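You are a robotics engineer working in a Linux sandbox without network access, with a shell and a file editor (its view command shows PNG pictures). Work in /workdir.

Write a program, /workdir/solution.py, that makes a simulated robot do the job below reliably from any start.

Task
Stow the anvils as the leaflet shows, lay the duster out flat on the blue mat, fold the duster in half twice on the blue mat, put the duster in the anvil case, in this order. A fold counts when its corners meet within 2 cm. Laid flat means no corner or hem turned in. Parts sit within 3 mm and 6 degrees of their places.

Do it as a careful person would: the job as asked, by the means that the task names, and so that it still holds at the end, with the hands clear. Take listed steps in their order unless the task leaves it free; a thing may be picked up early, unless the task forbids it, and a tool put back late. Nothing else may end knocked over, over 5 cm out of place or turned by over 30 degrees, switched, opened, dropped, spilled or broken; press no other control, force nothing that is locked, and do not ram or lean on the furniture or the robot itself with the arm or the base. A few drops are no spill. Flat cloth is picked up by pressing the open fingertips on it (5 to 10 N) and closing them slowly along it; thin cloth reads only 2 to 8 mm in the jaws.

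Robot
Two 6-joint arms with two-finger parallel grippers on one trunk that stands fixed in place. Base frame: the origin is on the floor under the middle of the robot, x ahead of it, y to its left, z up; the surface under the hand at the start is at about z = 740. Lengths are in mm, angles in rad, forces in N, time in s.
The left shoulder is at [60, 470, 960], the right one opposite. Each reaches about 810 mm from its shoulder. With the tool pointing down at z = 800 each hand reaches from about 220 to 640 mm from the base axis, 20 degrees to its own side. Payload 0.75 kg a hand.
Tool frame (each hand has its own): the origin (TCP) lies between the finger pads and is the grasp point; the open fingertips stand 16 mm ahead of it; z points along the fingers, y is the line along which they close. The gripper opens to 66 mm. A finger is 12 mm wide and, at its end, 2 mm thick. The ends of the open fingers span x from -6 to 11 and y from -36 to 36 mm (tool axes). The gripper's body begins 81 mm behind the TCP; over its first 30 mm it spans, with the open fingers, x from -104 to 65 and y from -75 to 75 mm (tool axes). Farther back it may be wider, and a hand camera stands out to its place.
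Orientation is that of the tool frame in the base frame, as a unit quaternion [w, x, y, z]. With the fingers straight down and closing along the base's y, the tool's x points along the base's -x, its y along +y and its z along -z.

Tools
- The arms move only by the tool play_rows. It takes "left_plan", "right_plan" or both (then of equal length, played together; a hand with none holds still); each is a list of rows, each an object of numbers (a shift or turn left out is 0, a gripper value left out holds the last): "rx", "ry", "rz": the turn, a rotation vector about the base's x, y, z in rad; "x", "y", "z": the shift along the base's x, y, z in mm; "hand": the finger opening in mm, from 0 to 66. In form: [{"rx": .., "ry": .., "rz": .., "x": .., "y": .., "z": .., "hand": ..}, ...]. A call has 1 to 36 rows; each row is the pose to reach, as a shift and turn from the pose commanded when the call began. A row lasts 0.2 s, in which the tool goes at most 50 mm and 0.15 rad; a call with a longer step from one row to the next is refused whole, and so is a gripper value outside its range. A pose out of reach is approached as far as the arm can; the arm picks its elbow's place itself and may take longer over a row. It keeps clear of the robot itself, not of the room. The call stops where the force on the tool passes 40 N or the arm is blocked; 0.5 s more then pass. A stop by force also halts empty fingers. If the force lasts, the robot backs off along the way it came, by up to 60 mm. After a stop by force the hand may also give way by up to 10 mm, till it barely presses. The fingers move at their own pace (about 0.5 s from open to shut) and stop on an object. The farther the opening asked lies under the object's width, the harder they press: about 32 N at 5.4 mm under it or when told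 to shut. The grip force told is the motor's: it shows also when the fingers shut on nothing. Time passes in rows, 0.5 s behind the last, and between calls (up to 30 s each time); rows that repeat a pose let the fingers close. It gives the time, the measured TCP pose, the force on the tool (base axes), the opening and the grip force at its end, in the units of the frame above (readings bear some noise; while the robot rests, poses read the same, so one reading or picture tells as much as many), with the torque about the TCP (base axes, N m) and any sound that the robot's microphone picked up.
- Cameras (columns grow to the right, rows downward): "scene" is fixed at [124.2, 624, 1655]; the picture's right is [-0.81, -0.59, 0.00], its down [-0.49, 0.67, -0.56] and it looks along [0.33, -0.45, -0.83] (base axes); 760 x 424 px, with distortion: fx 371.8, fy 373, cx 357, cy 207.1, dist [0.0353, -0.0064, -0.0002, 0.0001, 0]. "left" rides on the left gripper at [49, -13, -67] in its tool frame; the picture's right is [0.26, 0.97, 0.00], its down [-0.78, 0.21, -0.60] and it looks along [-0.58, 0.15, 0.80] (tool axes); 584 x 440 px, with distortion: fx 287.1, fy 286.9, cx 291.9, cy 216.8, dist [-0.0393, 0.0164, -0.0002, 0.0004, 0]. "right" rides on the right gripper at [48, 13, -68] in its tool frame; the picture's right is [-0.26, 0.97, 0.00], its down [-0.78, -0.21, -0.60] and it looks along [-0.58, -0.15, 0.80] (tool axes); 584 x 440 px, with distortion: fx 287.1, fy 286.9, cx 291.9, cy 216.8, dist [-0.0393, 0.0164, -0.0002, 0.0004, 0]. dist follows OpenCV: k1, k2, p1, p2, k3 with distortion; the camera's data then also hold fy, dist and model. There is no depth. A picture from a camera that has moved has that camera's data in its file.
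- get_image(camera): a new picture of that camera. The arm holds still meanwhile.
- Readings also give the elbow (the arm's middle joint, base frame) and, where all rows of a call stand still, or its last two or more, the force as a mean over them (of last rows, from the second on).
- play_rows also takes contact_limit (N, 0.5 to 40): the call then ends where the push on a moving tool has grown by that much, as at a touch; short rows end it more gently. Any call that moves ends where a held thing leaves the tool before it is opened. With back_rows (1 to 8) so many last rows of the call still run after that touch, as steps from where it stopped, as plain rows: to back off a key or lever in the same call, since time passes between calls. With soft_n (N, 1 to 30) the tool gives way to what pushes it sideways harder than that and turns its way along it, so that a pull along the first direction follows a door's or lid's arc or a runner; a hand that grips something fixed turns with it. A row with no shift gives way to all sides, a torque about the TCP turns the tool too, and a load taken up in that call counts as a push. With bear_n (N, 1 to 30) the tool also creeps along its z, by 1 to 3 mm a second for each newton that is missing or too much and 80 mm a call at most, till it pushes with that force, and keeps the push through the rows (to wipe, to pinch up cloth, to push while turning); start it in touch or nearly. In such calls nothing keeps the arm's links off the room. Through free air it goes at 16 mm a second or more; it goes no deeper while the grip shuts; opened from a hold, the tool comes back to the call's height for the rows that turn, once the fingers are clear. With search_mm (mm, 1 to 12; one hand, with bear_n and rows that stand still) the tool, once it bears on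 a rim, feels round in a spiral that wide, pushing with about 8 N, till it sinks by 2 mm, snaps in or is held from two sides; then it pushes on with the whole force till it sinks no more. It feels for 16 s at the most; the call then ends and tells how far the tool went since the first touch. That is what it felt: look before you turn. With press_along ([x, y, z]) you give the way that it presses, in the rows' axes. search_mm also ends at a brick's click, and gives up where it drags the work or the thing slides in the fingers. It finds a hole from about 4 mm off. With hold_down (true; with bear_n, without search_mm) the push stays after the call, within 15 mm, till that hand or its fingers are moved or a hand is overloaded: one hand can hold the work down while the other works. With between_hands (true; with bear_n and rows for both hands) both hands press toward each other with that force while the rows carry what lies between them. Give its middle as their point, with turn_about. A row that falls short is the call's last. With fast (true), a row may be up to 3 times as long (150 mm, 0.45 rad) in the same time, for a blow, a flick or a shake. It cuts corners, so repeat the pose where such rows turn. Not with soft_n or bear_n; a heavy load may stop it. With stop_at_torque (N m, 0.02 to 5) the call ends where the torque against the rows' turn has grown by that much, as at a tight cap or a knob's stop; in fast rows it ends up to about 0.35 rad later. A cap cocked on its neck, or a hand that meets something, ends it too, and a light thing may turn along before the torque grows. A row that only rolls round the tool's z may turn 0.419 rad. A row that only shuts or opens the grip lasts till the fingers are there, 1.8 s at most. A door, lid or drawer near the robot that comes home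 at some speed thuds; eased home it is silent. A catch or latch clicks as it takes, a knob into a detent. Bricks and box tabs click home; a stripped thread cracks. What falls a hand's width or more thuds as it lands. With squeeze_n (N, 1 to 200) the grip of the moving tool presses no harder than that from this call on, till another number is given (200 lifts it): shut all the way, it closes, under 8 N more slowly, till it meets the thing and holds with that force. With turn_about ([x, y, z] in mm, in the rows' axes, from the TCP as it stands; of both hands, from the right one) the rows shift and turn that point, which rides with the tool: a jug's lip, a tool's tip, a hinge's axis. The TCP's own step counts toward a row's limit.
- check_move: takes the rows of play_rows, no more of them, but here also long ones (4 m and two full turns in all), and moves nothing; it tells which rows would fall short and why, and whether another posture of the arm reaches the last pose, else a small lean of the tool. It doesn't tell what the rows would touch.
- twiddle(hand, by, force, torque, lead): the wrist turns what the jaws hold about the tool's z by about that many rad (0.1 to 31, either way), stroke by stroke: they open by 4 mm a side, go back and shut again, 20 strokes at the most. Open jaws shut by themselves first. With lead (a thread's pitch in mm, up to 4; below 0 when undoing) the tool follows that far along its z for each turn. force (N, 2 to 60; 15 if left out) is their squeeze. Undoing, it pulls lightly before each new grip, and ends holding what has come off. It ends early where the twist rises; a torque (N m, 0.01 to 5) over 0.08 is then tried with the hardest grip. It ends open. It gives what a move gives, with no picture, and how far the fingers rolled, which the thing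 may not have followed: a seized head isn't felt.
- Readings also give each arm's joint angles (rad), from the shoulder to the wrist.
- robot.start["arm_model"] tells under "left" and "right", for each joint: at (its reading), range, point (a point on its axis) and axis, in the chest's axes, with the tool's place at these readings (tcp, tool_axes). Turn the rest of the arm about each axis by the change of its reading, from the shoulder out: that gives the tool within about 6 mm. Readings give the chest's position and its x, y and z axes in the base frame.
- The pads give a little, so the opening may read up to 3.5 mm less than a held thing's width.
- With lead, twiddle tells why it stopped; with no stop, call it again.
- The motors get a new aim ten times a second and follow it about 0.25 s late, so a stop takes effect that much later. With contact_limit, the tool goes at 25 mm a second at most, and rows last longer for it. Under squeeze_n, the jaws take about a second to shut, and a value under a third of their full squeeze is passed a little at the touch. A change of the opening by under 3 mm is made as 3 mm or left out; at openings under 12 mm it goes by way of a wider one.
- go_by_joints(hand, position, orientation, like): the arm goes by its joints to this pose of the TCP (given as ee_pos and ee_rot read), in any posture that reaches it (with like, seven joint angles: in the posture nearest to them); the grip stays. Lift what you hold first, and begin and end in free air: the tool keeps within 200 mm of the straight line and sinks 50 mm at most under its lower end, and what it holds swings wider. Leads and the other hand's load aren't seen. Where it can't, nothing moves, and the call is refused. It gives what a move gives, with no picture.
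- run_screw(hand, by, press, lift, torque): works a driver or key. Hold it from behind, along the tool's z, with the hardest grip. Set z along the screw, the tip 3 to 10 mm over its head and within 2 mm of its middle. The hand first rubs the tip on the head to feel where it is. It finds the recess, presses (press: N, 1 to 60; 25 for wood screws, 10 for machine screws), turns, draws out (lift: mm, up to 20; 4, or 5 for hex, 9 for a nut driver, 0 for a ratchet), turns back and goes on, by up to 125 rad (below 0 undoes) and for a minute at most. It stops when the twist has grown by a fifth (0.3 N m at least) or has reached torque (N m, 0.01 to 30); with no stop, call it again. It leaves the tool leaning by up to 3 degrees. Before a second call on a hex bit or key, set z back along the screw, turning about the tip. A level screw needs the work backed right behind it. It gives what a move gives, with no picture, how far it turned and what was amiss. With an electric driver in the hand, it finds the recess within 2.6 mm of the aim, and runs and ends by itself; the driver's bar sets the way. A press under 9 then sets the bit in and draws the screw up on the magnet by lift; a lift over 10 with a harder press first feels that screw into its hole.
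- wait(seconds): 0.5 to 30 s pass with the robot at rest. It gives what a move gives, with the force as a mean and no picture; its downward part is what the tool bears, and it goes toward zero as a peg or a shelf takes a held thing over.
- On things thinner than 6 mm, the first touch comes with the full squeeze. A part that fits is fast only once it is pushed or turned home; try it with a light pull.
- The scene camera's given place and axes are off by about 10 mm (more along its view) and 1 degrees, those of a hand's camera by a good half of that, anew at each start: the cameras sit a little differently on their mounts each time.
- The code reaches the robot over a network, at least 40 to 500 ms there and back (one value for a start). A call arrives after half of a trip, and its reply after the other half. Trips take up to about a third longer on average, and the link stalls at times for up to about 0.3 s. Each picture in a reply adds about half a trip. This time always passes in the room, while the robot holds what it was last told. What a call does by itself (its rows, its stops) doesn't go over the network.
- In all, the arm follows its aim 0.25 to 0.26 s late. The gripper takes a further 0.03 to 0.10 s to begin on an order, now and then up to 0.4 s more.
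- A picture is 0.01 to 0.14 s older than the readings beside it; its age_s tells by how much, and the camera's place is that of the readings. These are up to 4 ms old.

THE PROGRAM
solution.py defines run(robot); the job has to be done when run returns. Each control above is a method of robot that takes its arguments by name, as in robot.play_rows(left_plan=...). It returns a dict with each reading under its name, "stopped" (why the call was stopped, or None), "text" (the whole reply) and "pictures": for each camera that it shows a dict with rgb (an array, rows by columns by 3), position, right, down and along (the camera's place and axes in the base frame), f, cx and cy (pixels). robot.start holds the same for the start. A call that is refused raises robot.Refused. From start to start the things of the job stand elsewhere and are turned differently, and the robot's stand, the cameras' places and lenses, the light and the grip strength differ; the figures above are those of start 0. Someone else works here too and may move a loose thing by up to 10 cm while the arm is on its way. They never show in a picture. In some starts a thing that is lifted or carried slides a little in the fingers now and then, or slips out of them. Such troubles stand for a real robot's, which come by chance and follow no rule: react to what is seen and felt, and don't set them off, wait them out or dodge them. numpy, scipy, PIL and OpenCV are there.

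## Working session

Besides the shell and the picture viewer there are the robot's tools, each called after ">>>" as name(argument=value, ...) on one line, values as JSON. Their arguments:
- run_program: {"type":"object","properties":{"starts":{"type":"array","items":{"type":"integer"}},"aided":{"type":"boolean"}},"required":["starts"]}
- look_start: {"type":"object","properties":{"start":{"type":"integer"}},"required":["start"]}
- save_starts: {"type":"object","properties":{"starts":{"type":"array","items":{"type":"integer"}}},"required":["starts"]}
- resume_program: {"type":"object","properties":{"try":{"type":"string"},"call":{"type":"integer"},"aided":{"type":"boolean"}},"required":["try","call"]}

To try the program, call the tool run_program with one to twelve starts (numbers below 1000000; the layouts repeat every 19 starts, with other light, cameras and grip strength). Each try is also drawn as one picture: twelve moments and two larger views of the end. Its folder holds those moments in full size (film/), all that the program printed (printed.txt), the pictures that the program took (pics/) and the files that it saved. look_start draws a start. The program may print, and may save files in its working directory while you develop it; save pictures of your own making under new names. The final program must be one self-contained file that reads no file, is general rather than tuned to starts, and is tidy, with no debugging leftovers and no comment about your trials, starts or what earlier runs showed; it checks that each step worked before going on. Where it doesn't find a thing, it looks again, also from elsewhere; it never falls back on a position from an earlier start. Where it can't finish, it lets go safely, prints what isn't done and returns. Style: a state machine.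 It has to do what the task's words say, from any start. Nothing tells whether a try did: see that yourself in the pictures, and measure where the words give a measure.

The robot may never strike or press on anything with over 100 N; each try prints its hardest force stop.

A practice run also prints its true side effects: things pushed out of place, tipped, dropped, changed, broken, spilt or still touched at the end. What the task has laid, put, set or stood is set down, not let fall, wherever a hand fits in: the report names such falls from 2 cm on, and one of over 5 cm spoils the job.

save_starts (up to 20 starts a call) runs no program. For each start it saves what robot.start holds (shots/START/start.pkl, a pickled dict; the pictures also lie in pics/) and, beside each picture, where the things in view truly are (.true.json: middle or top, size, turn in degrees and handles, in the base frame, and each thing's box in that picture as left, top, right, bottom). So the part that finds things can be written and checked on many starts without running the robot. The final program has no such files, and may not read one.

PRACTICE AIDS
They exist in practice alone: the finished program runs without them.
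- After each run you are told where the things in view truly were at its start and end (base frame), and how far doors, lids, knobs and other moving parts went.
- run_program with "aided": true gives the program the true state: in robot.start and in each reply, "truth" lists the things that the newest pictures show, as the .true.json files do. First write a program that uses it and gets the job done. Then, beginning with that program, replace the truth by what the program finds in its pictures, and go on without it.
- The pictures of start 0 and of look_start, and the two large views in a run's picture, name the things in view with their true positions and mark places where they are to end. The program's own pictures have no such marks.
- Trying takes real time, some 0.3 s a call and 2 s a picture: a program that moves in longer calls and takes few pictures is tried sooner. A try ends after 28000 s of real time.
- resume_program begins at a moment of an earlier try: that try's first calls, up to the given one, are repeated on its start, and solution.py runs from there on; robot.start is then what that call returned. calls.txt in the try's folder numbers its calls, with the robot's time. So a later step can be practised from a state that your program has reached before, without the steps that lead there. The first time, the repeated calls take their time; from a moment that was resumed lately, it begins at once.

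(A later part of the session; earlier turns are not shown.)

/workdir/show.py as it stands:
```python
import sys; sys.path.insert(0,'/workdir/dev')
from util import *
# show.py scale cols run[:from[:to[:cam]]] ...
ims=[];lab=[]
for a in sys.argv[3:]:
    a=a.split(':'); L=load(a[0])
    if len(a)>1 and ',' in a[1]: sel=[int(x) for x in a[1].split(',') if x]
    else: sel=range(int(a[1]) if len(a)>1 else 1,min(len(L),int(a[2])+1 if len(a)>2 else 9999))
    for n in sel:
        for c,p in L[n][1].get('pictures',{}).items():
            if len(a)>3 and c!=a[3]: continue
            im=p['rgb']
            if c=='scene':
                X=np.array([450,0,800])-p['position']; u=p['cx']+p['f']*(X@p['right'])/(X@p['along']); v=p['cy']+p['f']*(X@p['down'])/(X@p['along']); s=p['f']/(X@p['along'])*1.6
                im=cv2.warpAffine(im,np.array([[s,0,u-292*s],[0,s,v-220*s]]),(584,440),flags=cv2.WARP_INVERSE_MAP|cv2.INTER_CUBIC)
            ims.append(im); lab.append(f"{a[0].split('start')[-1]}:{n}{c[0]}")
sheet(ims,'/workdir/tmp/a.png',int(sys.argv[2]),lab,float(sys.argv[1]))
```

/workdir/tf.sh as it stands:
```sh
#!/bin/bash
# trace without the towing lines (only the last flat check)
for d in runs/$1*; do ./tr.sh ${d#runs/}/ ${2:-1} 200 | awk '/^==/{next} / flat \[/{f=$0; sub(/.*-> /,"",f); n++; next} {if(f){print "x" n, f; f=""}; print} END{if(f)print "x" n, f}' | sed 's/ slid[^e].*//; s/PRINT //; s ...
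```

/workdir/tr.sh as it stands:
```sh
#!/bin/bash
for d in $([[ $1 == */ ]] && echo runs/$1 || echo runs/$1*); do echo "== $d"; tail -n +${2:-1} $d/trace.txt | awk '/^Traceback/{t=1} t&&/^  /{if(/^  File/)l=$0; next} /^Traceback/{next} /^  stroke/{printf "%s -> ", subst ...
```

```bash
cd /workdir; ./tf.sh 065 1 130
```

```text
layout 0
x6 72 flat [398 395] 76.6 [450 73] -2 t0 
 flip 2.2/21 2.5/11 DA-R [-265 -18 -124] [-266 -0 -135] CB-R [13 2] [16 4]
93 first 38.5 D-A [1 4] C-B [0 -6] 
l [100 -30] 4@-90 -> 102 first 38.5 D-A [6 2] C-B [5 2] 
 flip 8.4/29 3.1/29 DA-R [1 -16 23] [-1 -17 -3] CB-R [37 -24] [34 -24]
 freed CDA-B [3 -1 1] [11 6 4] [-6 8 17] MAX 21
135 second 18.8 [537 52] -2 [3 -1 1] [15 9 3] [15 13 12] t25 MAX 23 
 pinched 7.1 [7 0] [28 10] [28 11]
 pinched 6.8 [5 1] [26 9] [26 10]
 pinched 6.8 [4 1] [23 7] [22 8]
158 stowed 19.8 [495 341] 0 [4 -2 2] [21 5 0] [20 1 7] t29 MAX 22 
layout 1
x1 9 flat [351 359] 62.3 [489 -354] 1 t1 
14 lift_corner check_flat
x5 58 flat [399 386] 75.7 [438 -254] -17 t12 
r [-112 122] 34@118 -> 64 smooth_duster check_flat
x13 149 flat [398 378] 76.0 [416 -59] -5 t9 
layout 2
x6 71 flat [397 394] 76.2 [437 -71] -2 t0 
95 first 38.5 D-A [4 5] C-B [2 -4] 
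r [99 -30] 4@-90 -> 105 first 38.5 D-A [4 4] C-B [3 -1] 
 flip 7.0/6 3.5/6 DA-R [-0 -17 23] [-2 -19 -2] CB-R [38 -20] [35 -18]
 freed CDA-B [3 -2 1] [1 -0 7] [-21 -1 17] MAX 29
141 second 18.2 [512 -6] 0 [2 -2 2] [1 -0 6] [-4 -2 12] t23 MAX 13 
 pinched 6.3 [2 2] [6 2] [7 2]
 hangs 6.3 [-3 -1] [-0 -4] [6 1]
 hangs 6.3 [-7 -10] [-3 -14] [-1 -14]
164 stowed 19.4 [480 296] -2 [2 -18 0] [1 -18 3] [-3 -26 5] t30 MAX 27 
layout 3
x5 59 flat [398 396] 76.4 [448 78] -0 t0 
 flip 2.0/26 2.3/16 DA-R [-261 -16 -125] [-263 -2 -136] CB-R [17 3] [19 6]
79 first 38.6 D-A [2 3] C-B [0 -6] 
l [99 -29] 4@-90 -> 88 first 38.6 D-A [6 2] C-B [5 0] 
 flip 8.2/19 2.7/26 DA-R [-3 -14 24] [-2 -16 -2] CB-R [37 -26] [36 -24]
 freed CDA-B [1 -2 1] [9 8 6] [-16 6 16] MAX 27
122 second 18.4 [520 54] -2 [2 -1 1] [11 8 5] [3 5 13] t18 MAX 14 
 pinched 9.4 [6 -3] [23 6] [25 11]
 pinched 9.0 [8 -3] [25 6] [25 19]
 pinched 9.0 [6 -4] [19 -1] [18 9]
 [149] Stopped: the duster has come unfolded Not done: putting the duster in the case.
 File "solution.py",line 2045,in check_stowed
<run_path>.GiveUp: the duster has come unfolded

During handling of the above exception,another exception occurred:

 File "solution.py",line 2187,in _play2
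StopIteration

layout 4
x8 98 flat [397 395] 76.3 [433 -58] -0 t0 
118 first 38.6 D-A [7 1] C-B [4 -3] 
r [100 -27] 5@-89 -> 128 first 38.5 D-A [7 0] C-B [5 1] 
 flip 2.5/33 3.5/6 DA-R [1 -13 21] [-3 -15 -4] CB-R [37 -23] [35 -21]
 freed CDA-B [2 -2 2] [-1 1 3] [-22 -0 19] MAX 29
160 second 18.6 [509 -6] 2 [3 -2 2] [-2 -0 3] [-9 -3 15] t22 MAX 18 
 pinched 6.0 [6 1] [4 6] [5 7]
 pinched 6.0 [-6 -2] [-10 -0] [-3 6]
 pinched 6.0 [-27 -133] [-36 -136] [-30 -133]
183 stowed 18.8 [496 265] -17 [-24 -132 0] [-30 -135 0] [-29 -138 11] t58 MAX 142 
 pinched 3.5 [-38 -99] [-42 -106] [-20 -102]
 hangs 3.2 [-31 -102] [-34 -108] [-13 -104]
 pinched 3.2 [-61 -96] [-63 -101] [-47 -104]
209 stowed 19.2 [489 271] -12 [-52 -104 10] [-51 -117 9] [-44 -119 13] t47 MAX 128 
 [216] CLOSE {'left case': 6}
 [217] CLOSE {'left case': 5}
 pinched 8.2 [-61 -88] [-61 -89] [-60 -82]
 pinched 7.2 [-61 -90] [-61 -90] [-60 -84]
 pinched 7.2 [-76 -89] [-77 -89] [-76 -84]
 [239] Stopped: the duster has come unfolded Not done: putting the duster in the case.
 File "solution.py",line 2045,in check_stowed
<run_path>.GiveUp: the duster has come unfolded

During handling of the above exception,another exception occurred:

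 File "solution.py",line 2187,in _play2
StopIteration

layout 5
x6 62 flat [395 387] 74.2 [438 -98] 1 t14 
l [-121 123] 32@135 -> 67 smooth_duster check_flat
x8 84 flat [397 395] 76.2 [435 -92] -0 t2 
104 first 38.1 D-A [-1 10] C-B [-2 -3] 
r [99 -30] 4@-90 -> 113 first 38.1 D-A [-1 10] C-B [-2 -0] 
 flip 3.0/23 7.8/6 DA-R [-6 -11 -2] [-7 -24 -6] CB-R [38 -17] [40 -16]
 freed CDA-B [-2 -1 1] [-15 -2 18] [-30 -11 19] MAX 37
147 second 18.9 [516 -90] 3 [-1 -1 1] [-8 -3 15] [-16 -15 15] t24 MAX 27 
 pinched 7.4 [-10 13] [-6 9] [-20 9]
 pinched 5.9 [-29 23] [-27 16] [-39 15]
 pinched 6.3 [-37 -141] [-35 -141] [-60 -164]
 [176] Stopped: the duster has come unfolded Not done: putting the duster in the case.
 File "solution.py",line 2045,in check_stowed
<run_path>.GiveUp: the duster has come unfolded

During handling of the above exception,another exception occurred:

 File "solution.py",line 2187,in _play2
StopIteration

layout 8
x7 75 flat [401 392] 76.3 [449 -88] 0 t2 
97 first 38.3 D-A [6 2] C-B [5 -4] 
r [99 -28] 5@-88 -> 106 first 38.2 D-A [10 -0] C-B [9 3] 
 flip 3.1/33 3.1/33 DA-R [-3 -16 6] [-3 -14 -8] CB-R [48 -17] [40 -20]
 freed CDA-B [8 3 0] [-4 -1 4] [-9 0 20] MAX 26
140 second 18.5 [527 -93] 4 [8 3 0] [-2 -2 3] [4 -1 14] t20 MAX 15 
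 [145] Hitch in stow_duster: the duster has moved
 File "solution.py",line 2187,in _play2
StopIteration

layout 9
x7 78 flat [399 395] 76.4 [452 -71] 1 t0 
99 first 38.6 D-A [4 4] C-B [2 -2] 
r [101 -30] 5@-90 -> 109 first 38.6 D-A [6 3] C-B [4 5] 
 flip 3.5/5 3.5/10 DA-R [2 -16 22] [-4 -21 -4] CB-R [37 -22] [34 -25]
 freed CDA-B [3 2 2] [3 7 4] [-19 1 18] MAX 27
143 second 18.2 [516 -9] 2 [-1 1 2] [-0 7 3] [-4 3 14] t23 MAX 15 
 pinched 8.0 [7 2] [10 5] [18 14]
 pinched 6.7 [9 2] [13 7] [20 16]
 pinched 7.0 [10 3] [12 6] [19 17]
166 stowed 19.1 [493 293] -10 [5 -1 0] [8 3 3] [14 2 14] t30 MAX 20 
layout 10
x5 58 flat [398 396] 76.5 [434 -68] -3 t0 
78 first 38.6 D-A [5 2] C-B [3 -3] 
r [100 -29] 5@-90 -> 88 first 38.6 D-A [6 1] C-B [4 2] 
 flip 3.8/11 3.2/13 DA-R [-1 -19 23] [-3 -16 -3] CB-R [34 -24] [34 -25]
 freed CDA-B [0 1 2] [6 4 3] [-11 13 17] MAX 24
122 second 18.1 [520 -11] -2 [-1 1 2] [7 5 3] [3 12 16] t25 MAX 20 
 pinched 7.0 [3 -2] [8 -1] [18 18]
 hangs 7.0 [3 -1] [9 -2] [15 18]
 hangs 7.0 [4 -1] [12 -3] [22 15]
145 stowed 19.0 [484 302] -7 [5 -1 1] [13 2 0] [21 7 12] t29 MAX 25 
layout 13
x6 62 flat [396 394] 75.9 [438 -73] 1 t0 
86 first 38.9 D-A [4 2] C-B [2 -5] 
r [100 -28] 5@-89 -> 98 first 38.4 D-A [5 2] C-B [4 -1] 
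 flip 8.7/23 3.7/6 DA-R [-2 -16 24] [-3 -16 -4] CB-R [41 -17] [38 -16]
 freed CDA-B [3 -1 2] [0 -3 3] [-20 -2 17] MAX 27
131 second 18.5 [521 -40] 6 [4 -1 2] [2 -3 3] [-6 -5 15] t26 MAX 17 
 pinched 3.1 [10 1] [10 3] [5 0]
 pinched 2.9 [-4 -0] [-5 -1] [-8 -6]
 pinched 2.9 [-37 -91] [-33 -95] [-37 -109]
 [162] Stopped: the duster has come unfolded Not done: putting the duster in the case.
 File "solution.py",line 2045,in check_stowed
<run_path>.GiveUp: the duster has come unfolded

During handling of the above exception,another exception occurred:

 File "solution.py",line 2187,in _play2
StopIteration

layout 14
x6 69 flat [399 391] 76.0 [437 -91] -0 t3 
 EMPTY 81 right
 EMPTY 86 right
100 first 38.0 D-A [3 10] C-B [0 -4] 
r [101 -26] 4@-88 -> 108 first 38.1 D-A [3 10] C-B [1 -3] 
 flip 3.6/7 9.5/21 DA-R [-8 -10 17] [-9 -19 -9] CB-R [40 -15] [38 -11]
 freed CDA-B [1 -4 1] [-7 -11 7] [-23 -15 20] MAX 34
141 second 19.1 [513 -86] 5 [2 -4 1] [-3 -12 4] [-11 -19 16] t25 MAX 27 
 pinched 9.5 [-0 3] [-8 -2] [-25 -12]
 pinched 8.7 [-3 -5] [-27 -10] [-36 -18]
 pinched 8.6 [9 -4] [-13 -132] [-22 -177]
 [172] Stopped: the duster has come unfolded Not done: putting the duster in the case.
 File "solution.py",line 2045,in check_stowed
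<run_path>.GiveUp: the duster has come unfolded

During handling of the above exception,another exception occurred:

 File "solution.py",line 2187,in _play2
StopIteration

layout 17
x1 9 flat [379 335] 61.6 [503 -342] -11 t1 
14 lift_corner check_flat
x3 36 flat [401 387] 76.1 [467 -209] -28 t8 
r [-116 122] 31@108 -> 42 smooth_duster check_flat
x12 137 flat [398 392] 76.0 [424 -46] 0 t3 
```

```bash
cd /workdir; python show.py 0.55 5 065_start40:141:200:left 065_start42:160:190:left 065_start41:122:200:left 065_start46:140:200:left 065_start52:141:180:left; ./tr.sh 065_start39/ 1 120; ./tr.sh 065_start55/ 1 120
```

```text
== runs/065_start39/
layout 1
9 flat [351 359] 62.3 [489 -354] 1 t1 
14 lift_corner check_flat
24 flat [392 383] 75.5 [420 -312] -17 t12 
r [73 122] 10@68 -> 35 flat [399 390] 75.9 [421 -310] -16 t9 
r [122 121] 20@64 -> 48 flat [401 393] 76.5 [436 -305] -13 t6 
r [-36 121] 50@79 -> 58 flat [399 386] 75.7 [438 -254] -17 t12 
r [-112 122] 34@118 -> 64 smooth_duster check_flat
70 flat [399 387] 76.1 [423 -228] -18 t12 
r [36 122] 20@75 -> 80 flat [399 384] 76.0 [431 -214] -15 t10 
r [-0 121] 30@78 -> 92 flat [400 384] 75.9 [441 -190] -11 t10 
l [0 122] 30@79 -> 104 flat [399 383] 75.7 [444 -172] -12 t9 
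l [-0 121] 90@87 -> 115 flat [398 380] 75.3 [452 -100] -8 t9 
l [-122 122] 10@174 -> 126 flat [396 380] 75.4 [449 -97] -7 t9 
l [-122 122] 50@139 -> 137 flat [398 379] 76.0 [418 -62] -5 t9 
l [-121 121] 10@141 -> 149 flat [398 378] 76.0 [416 -59] -5 t9 
== runs/065_start55/
layout 17
9 flat [379 335] 61.6 [503 -342] -11 t1 
14 lift_corner check_flat
24 flat [401 367] 75.5 [440 -309] -21 t11 
r [-36 121] 120@71 -> 36 flat [401 387] 76.1 [467 -209] -28 t8 
r [-116 122] 31@108 -> 42 smooth_duster check_flat
48 flat [399 392] 76.4 [455 -178] -26 t4 
l [-36 122] 80@65 -> 58 flat [398 391] 76.1 [473 -112] -31 t4 
l [-122 122] 40@150 -> 71 flat [400 394] 76.3 [460 -87] -25 t4 
r [121 -73] 40@-25 -> 82 flat [398 392] 76.1 [481 -107] -22 t4 
l [-122 122] 110@165 -> 94 flat [397 395] 76.0 [447 -71] -11 t5 
r [122 -122] 20@-34 -> 106 flat [397 395] 76.1 [456 -77] -8 t5 
r [121 -121] 10@-68 -> 117 flat [398 394] 76.2 [456 -77] -8 t5 
r [121 -122] 10@-68 -> 127 flat [398 392] 76.0 [457 -76] -8 t5 
l [-121 122] 60@166 -> 137 flat [398 392] 76.0 [424 -46] 0 t3 
```

View /workdir/tmp/a.png

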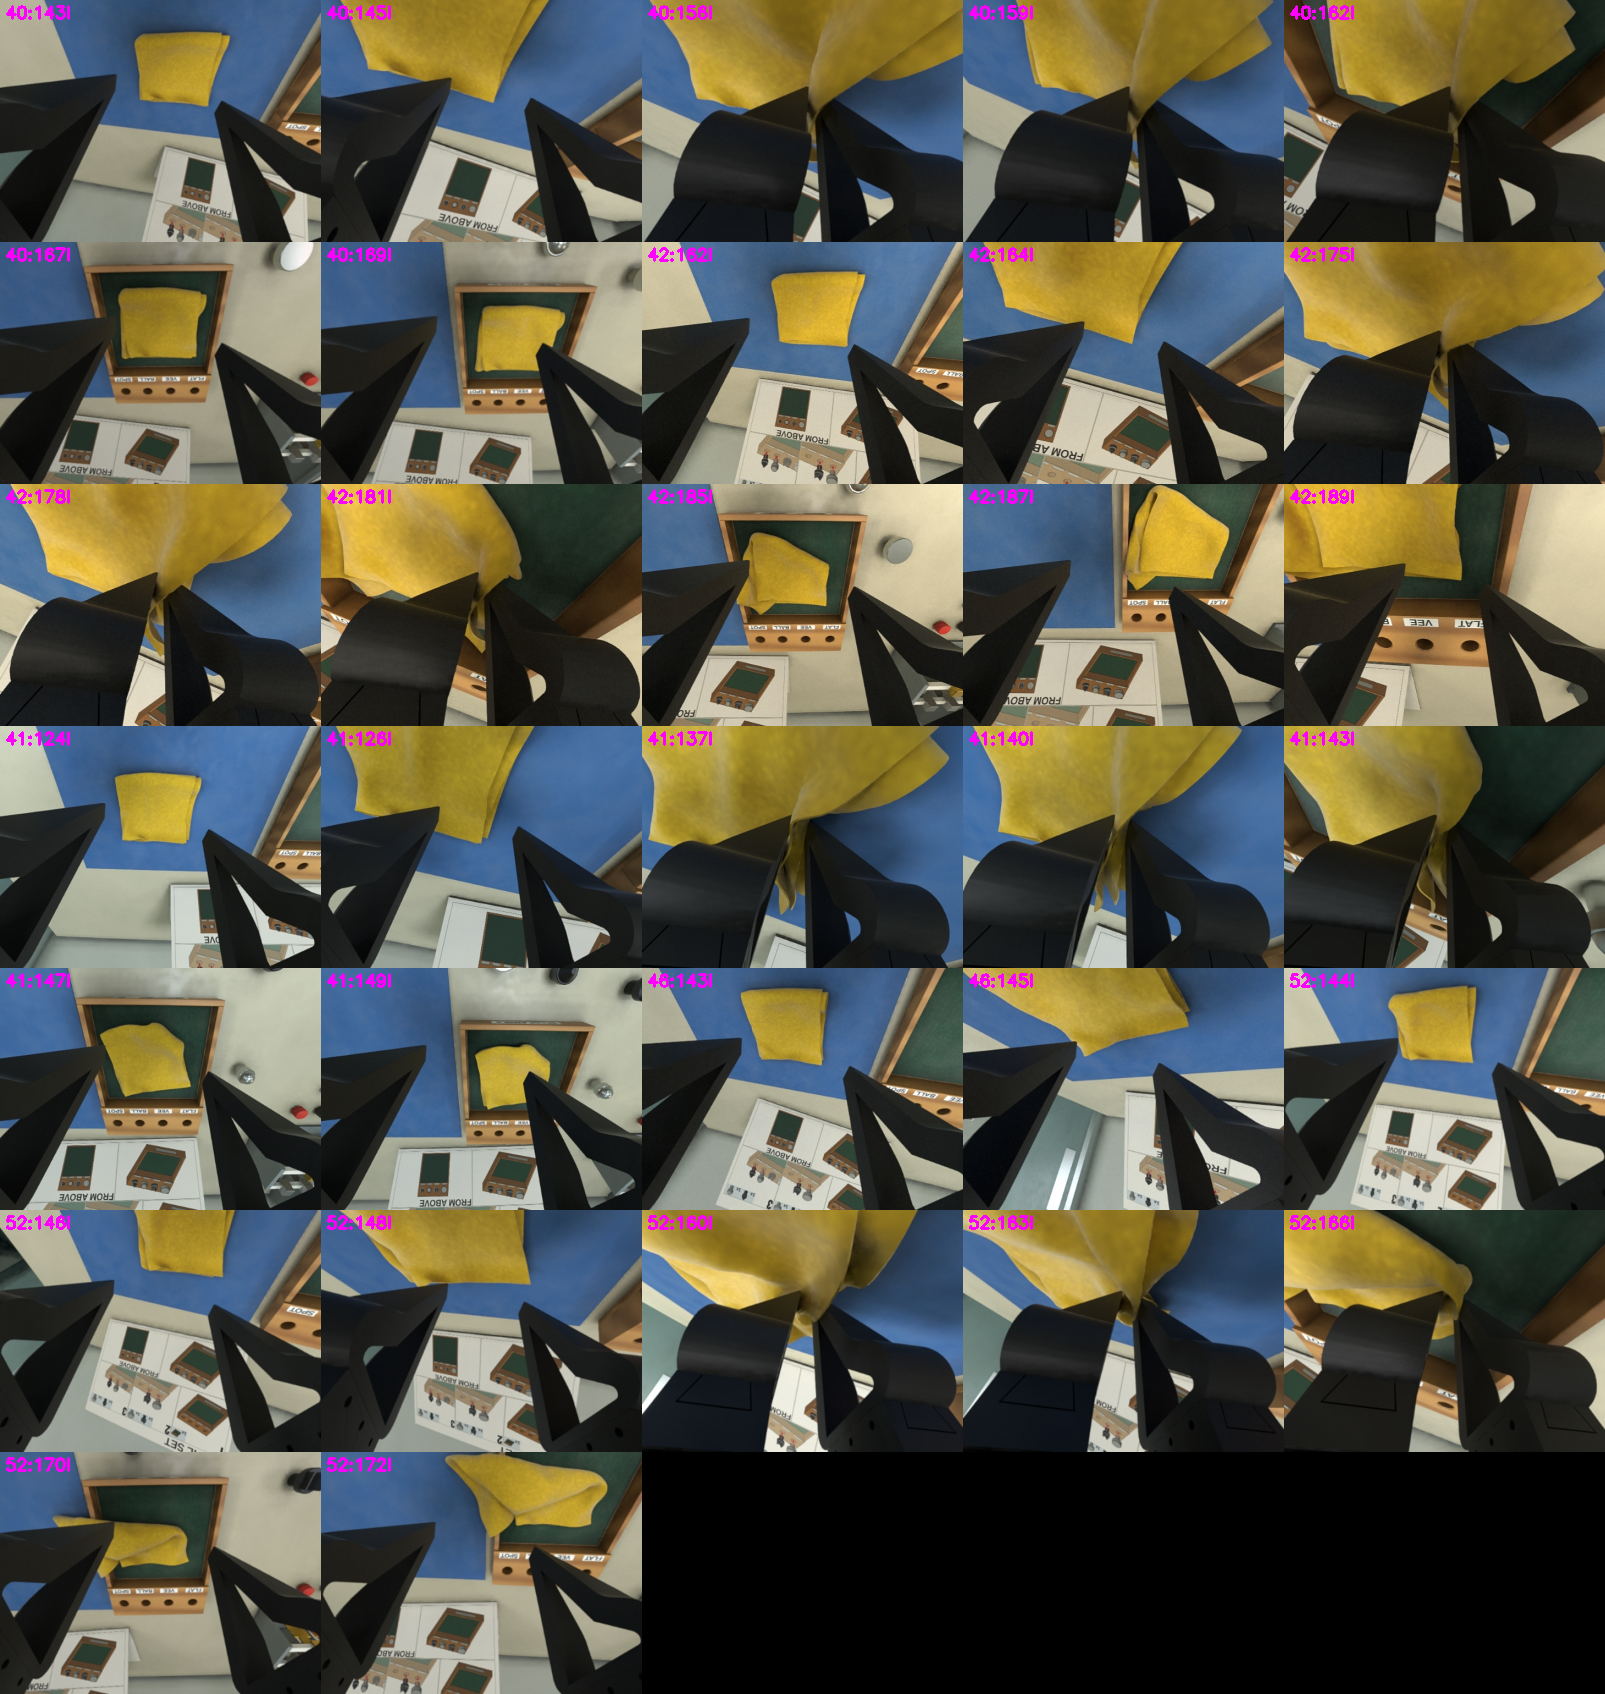

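```bash
cd /workdir; cat src/55_tow.py
```

```text
# ---------------------------------------------------------------- the duster


def square_depth(points, half):
    """How far complex points lie inside a square about the origin."""
    return half - np.maximum(abs(points.real), abs(points.imag))


class Towing:
    """Plans strokes of a pressed fingertip that tow the open duster to a place on the mat.

    Points are complex numbers in the mat's frame; a pose is the cloth's middle and its turn.
    """

    # A towed cloth swings round like a trailer; this is its radius of gyration under friction.
    GYRATION = 108.0
    STEP, MOST_STEPS, MOST_STROKES, BEAM = 10.0, 24, 5, 80
    NORMALS = np.repeat(1j ** np.arange(4), 5)
    HEMS = NORMALS * (1 + 1j * np.tile(np.linspace(-1, 1, 5), 4)) * CLOTH / 2
    CORNERS = HEMS[::5]

    def __init__(self, places, goal):
        self.mat = places.mat
        self.arms = list(places.arms.values())
        self.shoulders = self.number([arm.shoulder for arm in self.arms])
        self.goal = self.number(goal) + self.CORNERS * np.exp(-1j * self.mat[2])
        moves = np.array([
            (1j**side * (1 + 1j * share) * (CLOTH / 2 - inset), np.exp(1j * angle * DEG))
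            for side, share, inset, angle in product(
                range(4), (-1, -0.6, -0.3, 0, 0.3, 0.6), (9, 20), range(0, 360, 6)
            )
            if inset > 10 or share == -1
        ])  # fmt: skip
        ahead = ((self.CORNERS - moves[:, :1]) / moves[:, 1:]).real.max(axis=1)
        self.spots, self.ways = moves[ahead < 55].T[..., None]
        # Towed by a hem instead of a corner, the cloth is sheared; it rucks along one diagonal.
        off_corner = abs(self.spots - self.CORNERS).min(axis=1, keepdims=True) / 45
        self.shear = np.minimum(off_corner, abs(self.spots.real + self.spots.imag) / 113) ** 4

    def number(self, points):
        return to_own(self.mat, points) @ [1, 1j, 0]

    def point(self, number):
        return to_base(self.mat, (number.real, number.imag, MAT_TOP))

    def miss(self, middle, spin):
        """How far the farthest corner is from its goal."""
        return abs(middle + spin * self.CORNERS - self.goal).max(axis=-1, keepdims=True)

    def risk(self, before, after, tip, way):
        """How likely a step from one pose to another is to ruck the cloth."""
        old, new = (middle + spin * self.HEMS for middle, spin in (before, after))
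        normals = after[1] * self.NORMALS
        # What lies ahead of the fingertip is pushed, and may roll under.
        pushed = np.maximum(((new - tip) / way).real.max(axis=1) - 26, 0) / 20
        # A leading hem climbs the mat's edge only at a slant, and catches on the mat's corners.
        climbs = (square_depth(old, MAT_HALF) < 0) & (square_depth(new, MAT_HALF) >= 0)
        leads = ((new - old) / normals).real > 0
        slant = abs(np.where(abs(new.real) > abs(new.imag), normals.imag, normals.real))
        caught = climbs * leads * np.maximum(0.45 - slant, 0) / 0.05
        posts = self.CORNERS * 2 * MAT_HALF / CLOTH
        covered = [square_depth((posts - middle) / spin, CLOTH / 2) for middle, spin in (before, after)]
        swept = np.maximum(np.diff(np.clip(covered, -18, 4), axis=0)[0], 0) + (abs(covered[1]) < 12)
        astray = np.maximum(np.maximum(new.imag, -new.real - 20) - MAT_HALF, 0).max(axis=1) / 3
        askew = np.maximum(abs(np.angle(after[1][:, 0])) - 0.6, 0) / 0.03
        return (askew**2 + pushed**2 + (caught**2).sum(axis=1) + 0.5 * swept.sum(axis=1) + astray**2)[:, None]

    def strokes(self, middle, spin, cost, move):
        """Tow from poses by moves; yields after each step who goes on, their poses and costs."""
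        spot, way = self.spots[move], spin * self.ways[move]
        tip = middle + spin * spot
        able = (abs(tip - self.shoulders) < 700) & (square_depth(tip, MAT_HALF) > 5.5)
        cost = cost + 3 + 2 * (square_depth(spot, CLOTH / 2) < 10)
        index = np.arange(len(move))
        for _ in range(self.MOST_STEPS):
            # A hand that leans out to reach far can only be drawn back.
            reach = np.maximum(abs(tip - self.shoulders), 590)
            tip = tip + self.STEP * way
            able = able & (abs(tip - self.shoulders) < reach) & (cost < 300)
            index, able, middle, spin, cost, spot, way, tip = (
                each[able.any(axis=1)] for each in (index, able, middle, spin, cost, spot, way, tip)
            )
            lever = (np.conj(spin * spot) * way).imag
            before = middle, spin
            spin = spin * np.exp(1j * self.STEP * lever / (abs(spot) ** 2 + self.GYRATION**2))
            middle = tip - spin * spot
            cost = cost + 0.1 + self.shear[move[index]] + self.risk(before, (middle, spin), tip, way)
            arm = np.where(able, abs(tip - self.shoulders), np.inf).argmin(axis=1)
            yield index, middle, spin, cost, np.c_[arm, tip]

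    def first_stroke(self, place, outline):
        """The arm, start and end of the first of the strokes that lead to the goal most safely."""
        middle = np.full((1, 1), self.number(place))
        spin = np.full((1, 1), np.exp(1j * (place[2] - self.mat[2])))
        starts = (middle + spin * self.spots)[:, 0]
        move = np.flatnonzero([outline.depth(self.point(start)) > 5 for start in starts])
        pose, cost, first, options = 0 * move, np.zeros((1, 1)), None, []
        for _ in range(self.MOST_STROKES):
            steps = self.strokes(middle[pose], spin[pose], cost[pose], move)
            index, middle, spin, cost, ends = map(np.concatenate, zip(*steps))
            if not len(index):
                break
            first = np.c_[ends, starts[move[index]]] if first is None else first[pose[index]]
            miss = np.maximum(self.miss(middle, spin) - 5, 0)
            options.append(((cost + miss).min(), first[(cost + miss).argmin()]))
            order = np.argsort((cost + 0.12 * miss)[:, 0])
            cells = np.round(np.c_[middle / 25, np.angle(spin) / 0.1])[order]
            best = order[np.sort(np.unique(cells.view(float), axis=0, return_index=True)[1])[: self.BEAM]]
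            pose, move = np.reshape(np.meshgrid(best, np.arange(len(self.spots))), (2, -1))
        if not options:
            return None
        arm, end, start = min(options, key=lambda option: option[0])[1]
        return self.arms[int(arm.real)], self.point(start), self.point(end)
```

```bash
cd /workdir; python show.py 0.55 5 065_start39:15:36 065_start39:64:73 065_start39:149:160 065_start55:24:37 065_start55:137:145; grep -h "flat\|smooth\|lift" runs/057_start1/trace.txt runs/057_start17/trace.txt runs/060_start36/trace.txt runs/060_start20/trace.txt| sed 's/\. \+/ /g; s/\.\]/]/g' | cut -c1-60 | paste - - 
```

```text
9 flat [350 359] 61.9 [ 494 -353] 1 t1 	14 lift_corner check_flat
23 flat [389 382] 75.2 [ 417 -313] -16 t12 	36 flat [398 387] 75.9 [ 419 -310] -14 t11 
44 flat [398 389] 76.0 [ 425 -307] -14 t9 	55 flat [398 374] 73.8 [ 460 -190] -8 t13 
61 smooth_duster check_flat	67 flat [399 391] 76.5 [ 438 -156] -8 t6 
80 flat [398 391] 76.6 [ 407 -131] -2 t4 	91 flat [402 388] 75.8 [452 -88] -0 t4 
105 flat [398 393] 76.3 [445 -77] -1 t4 	9 flat [382 336] 61.7 [ 499 -343] -11 t1 
14 lift_corner check_flat	23 flat [400 373] 75.5 [ 441 -307] -21 t12 
35 flat [399 387] 75.7 [ 459 -211] -24 t12 	41 smooth_duster check_flat
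48 flat [398 389] 76.0 [ 447 -179] -24 t11 	58 flat [398 389] 75.9 [ 466 -101] -28 t8 
70 flat [400 394] 76.5 [461 -93] -25 t4 	84 flat [394 394] 75.8 [ 495 -115] -18 t4 
96 flat [395 395] 75.8 [ 480 -101] -12 t4 	108 flat [395 395] 75.9 [443 -63] -1 t4 
9 flat [379 335] 61.6 [ 498 -343] -11 t1 	14 lift_corner check_flat
23 flat [396 365] 73.6 [ 442 -309] -21 t19 	34 flat [397 390] 75.4 [ 471 -209] -25 t8 
47 flat [394 394] 75.5 [ 478 -105] -41 t6 	61 flat [394 397] 75.7 [474 -95] -37 t4 
75 flat [395 397] 75.7 [467 -79] -32 t4 	86 flat [393 395] 75.6 [ 521 -147] -23 t3 
98 flat [393 396] 75.3 [450 -70] -1 t4 	9 flat [349 360] 61.5 [ 489 -352] 1 t1 
12 lift_corner check_flat	21 flat [391 378] 73.4 [ 422 -311] -17 t24 
31 flat [387 371] 73.3 [ 450 -281] -10 t17 	35 smooth_duster check_flat
41 flat [388 393] 75.3 [ 422 -245] -10 t16 	51 flat [380 392] 74.8 [ 440 -242] -8 t18 
61 flat [376 389] 74.4 [ 445 -238] -8 t17 	72 flat [368 355] 65.2 [ 466 -170] -12 t21 
81 flat [365 347] 63.7 [ 467 -163] -13 t22 	91 flat [361 332] 60.0 [ 465 -144] -15 t24 
102 flat [345 315] 53.5 [461 -73] -24 t23 	113 flat [341 312] 53.4 [459 -62] -28 t25 
```

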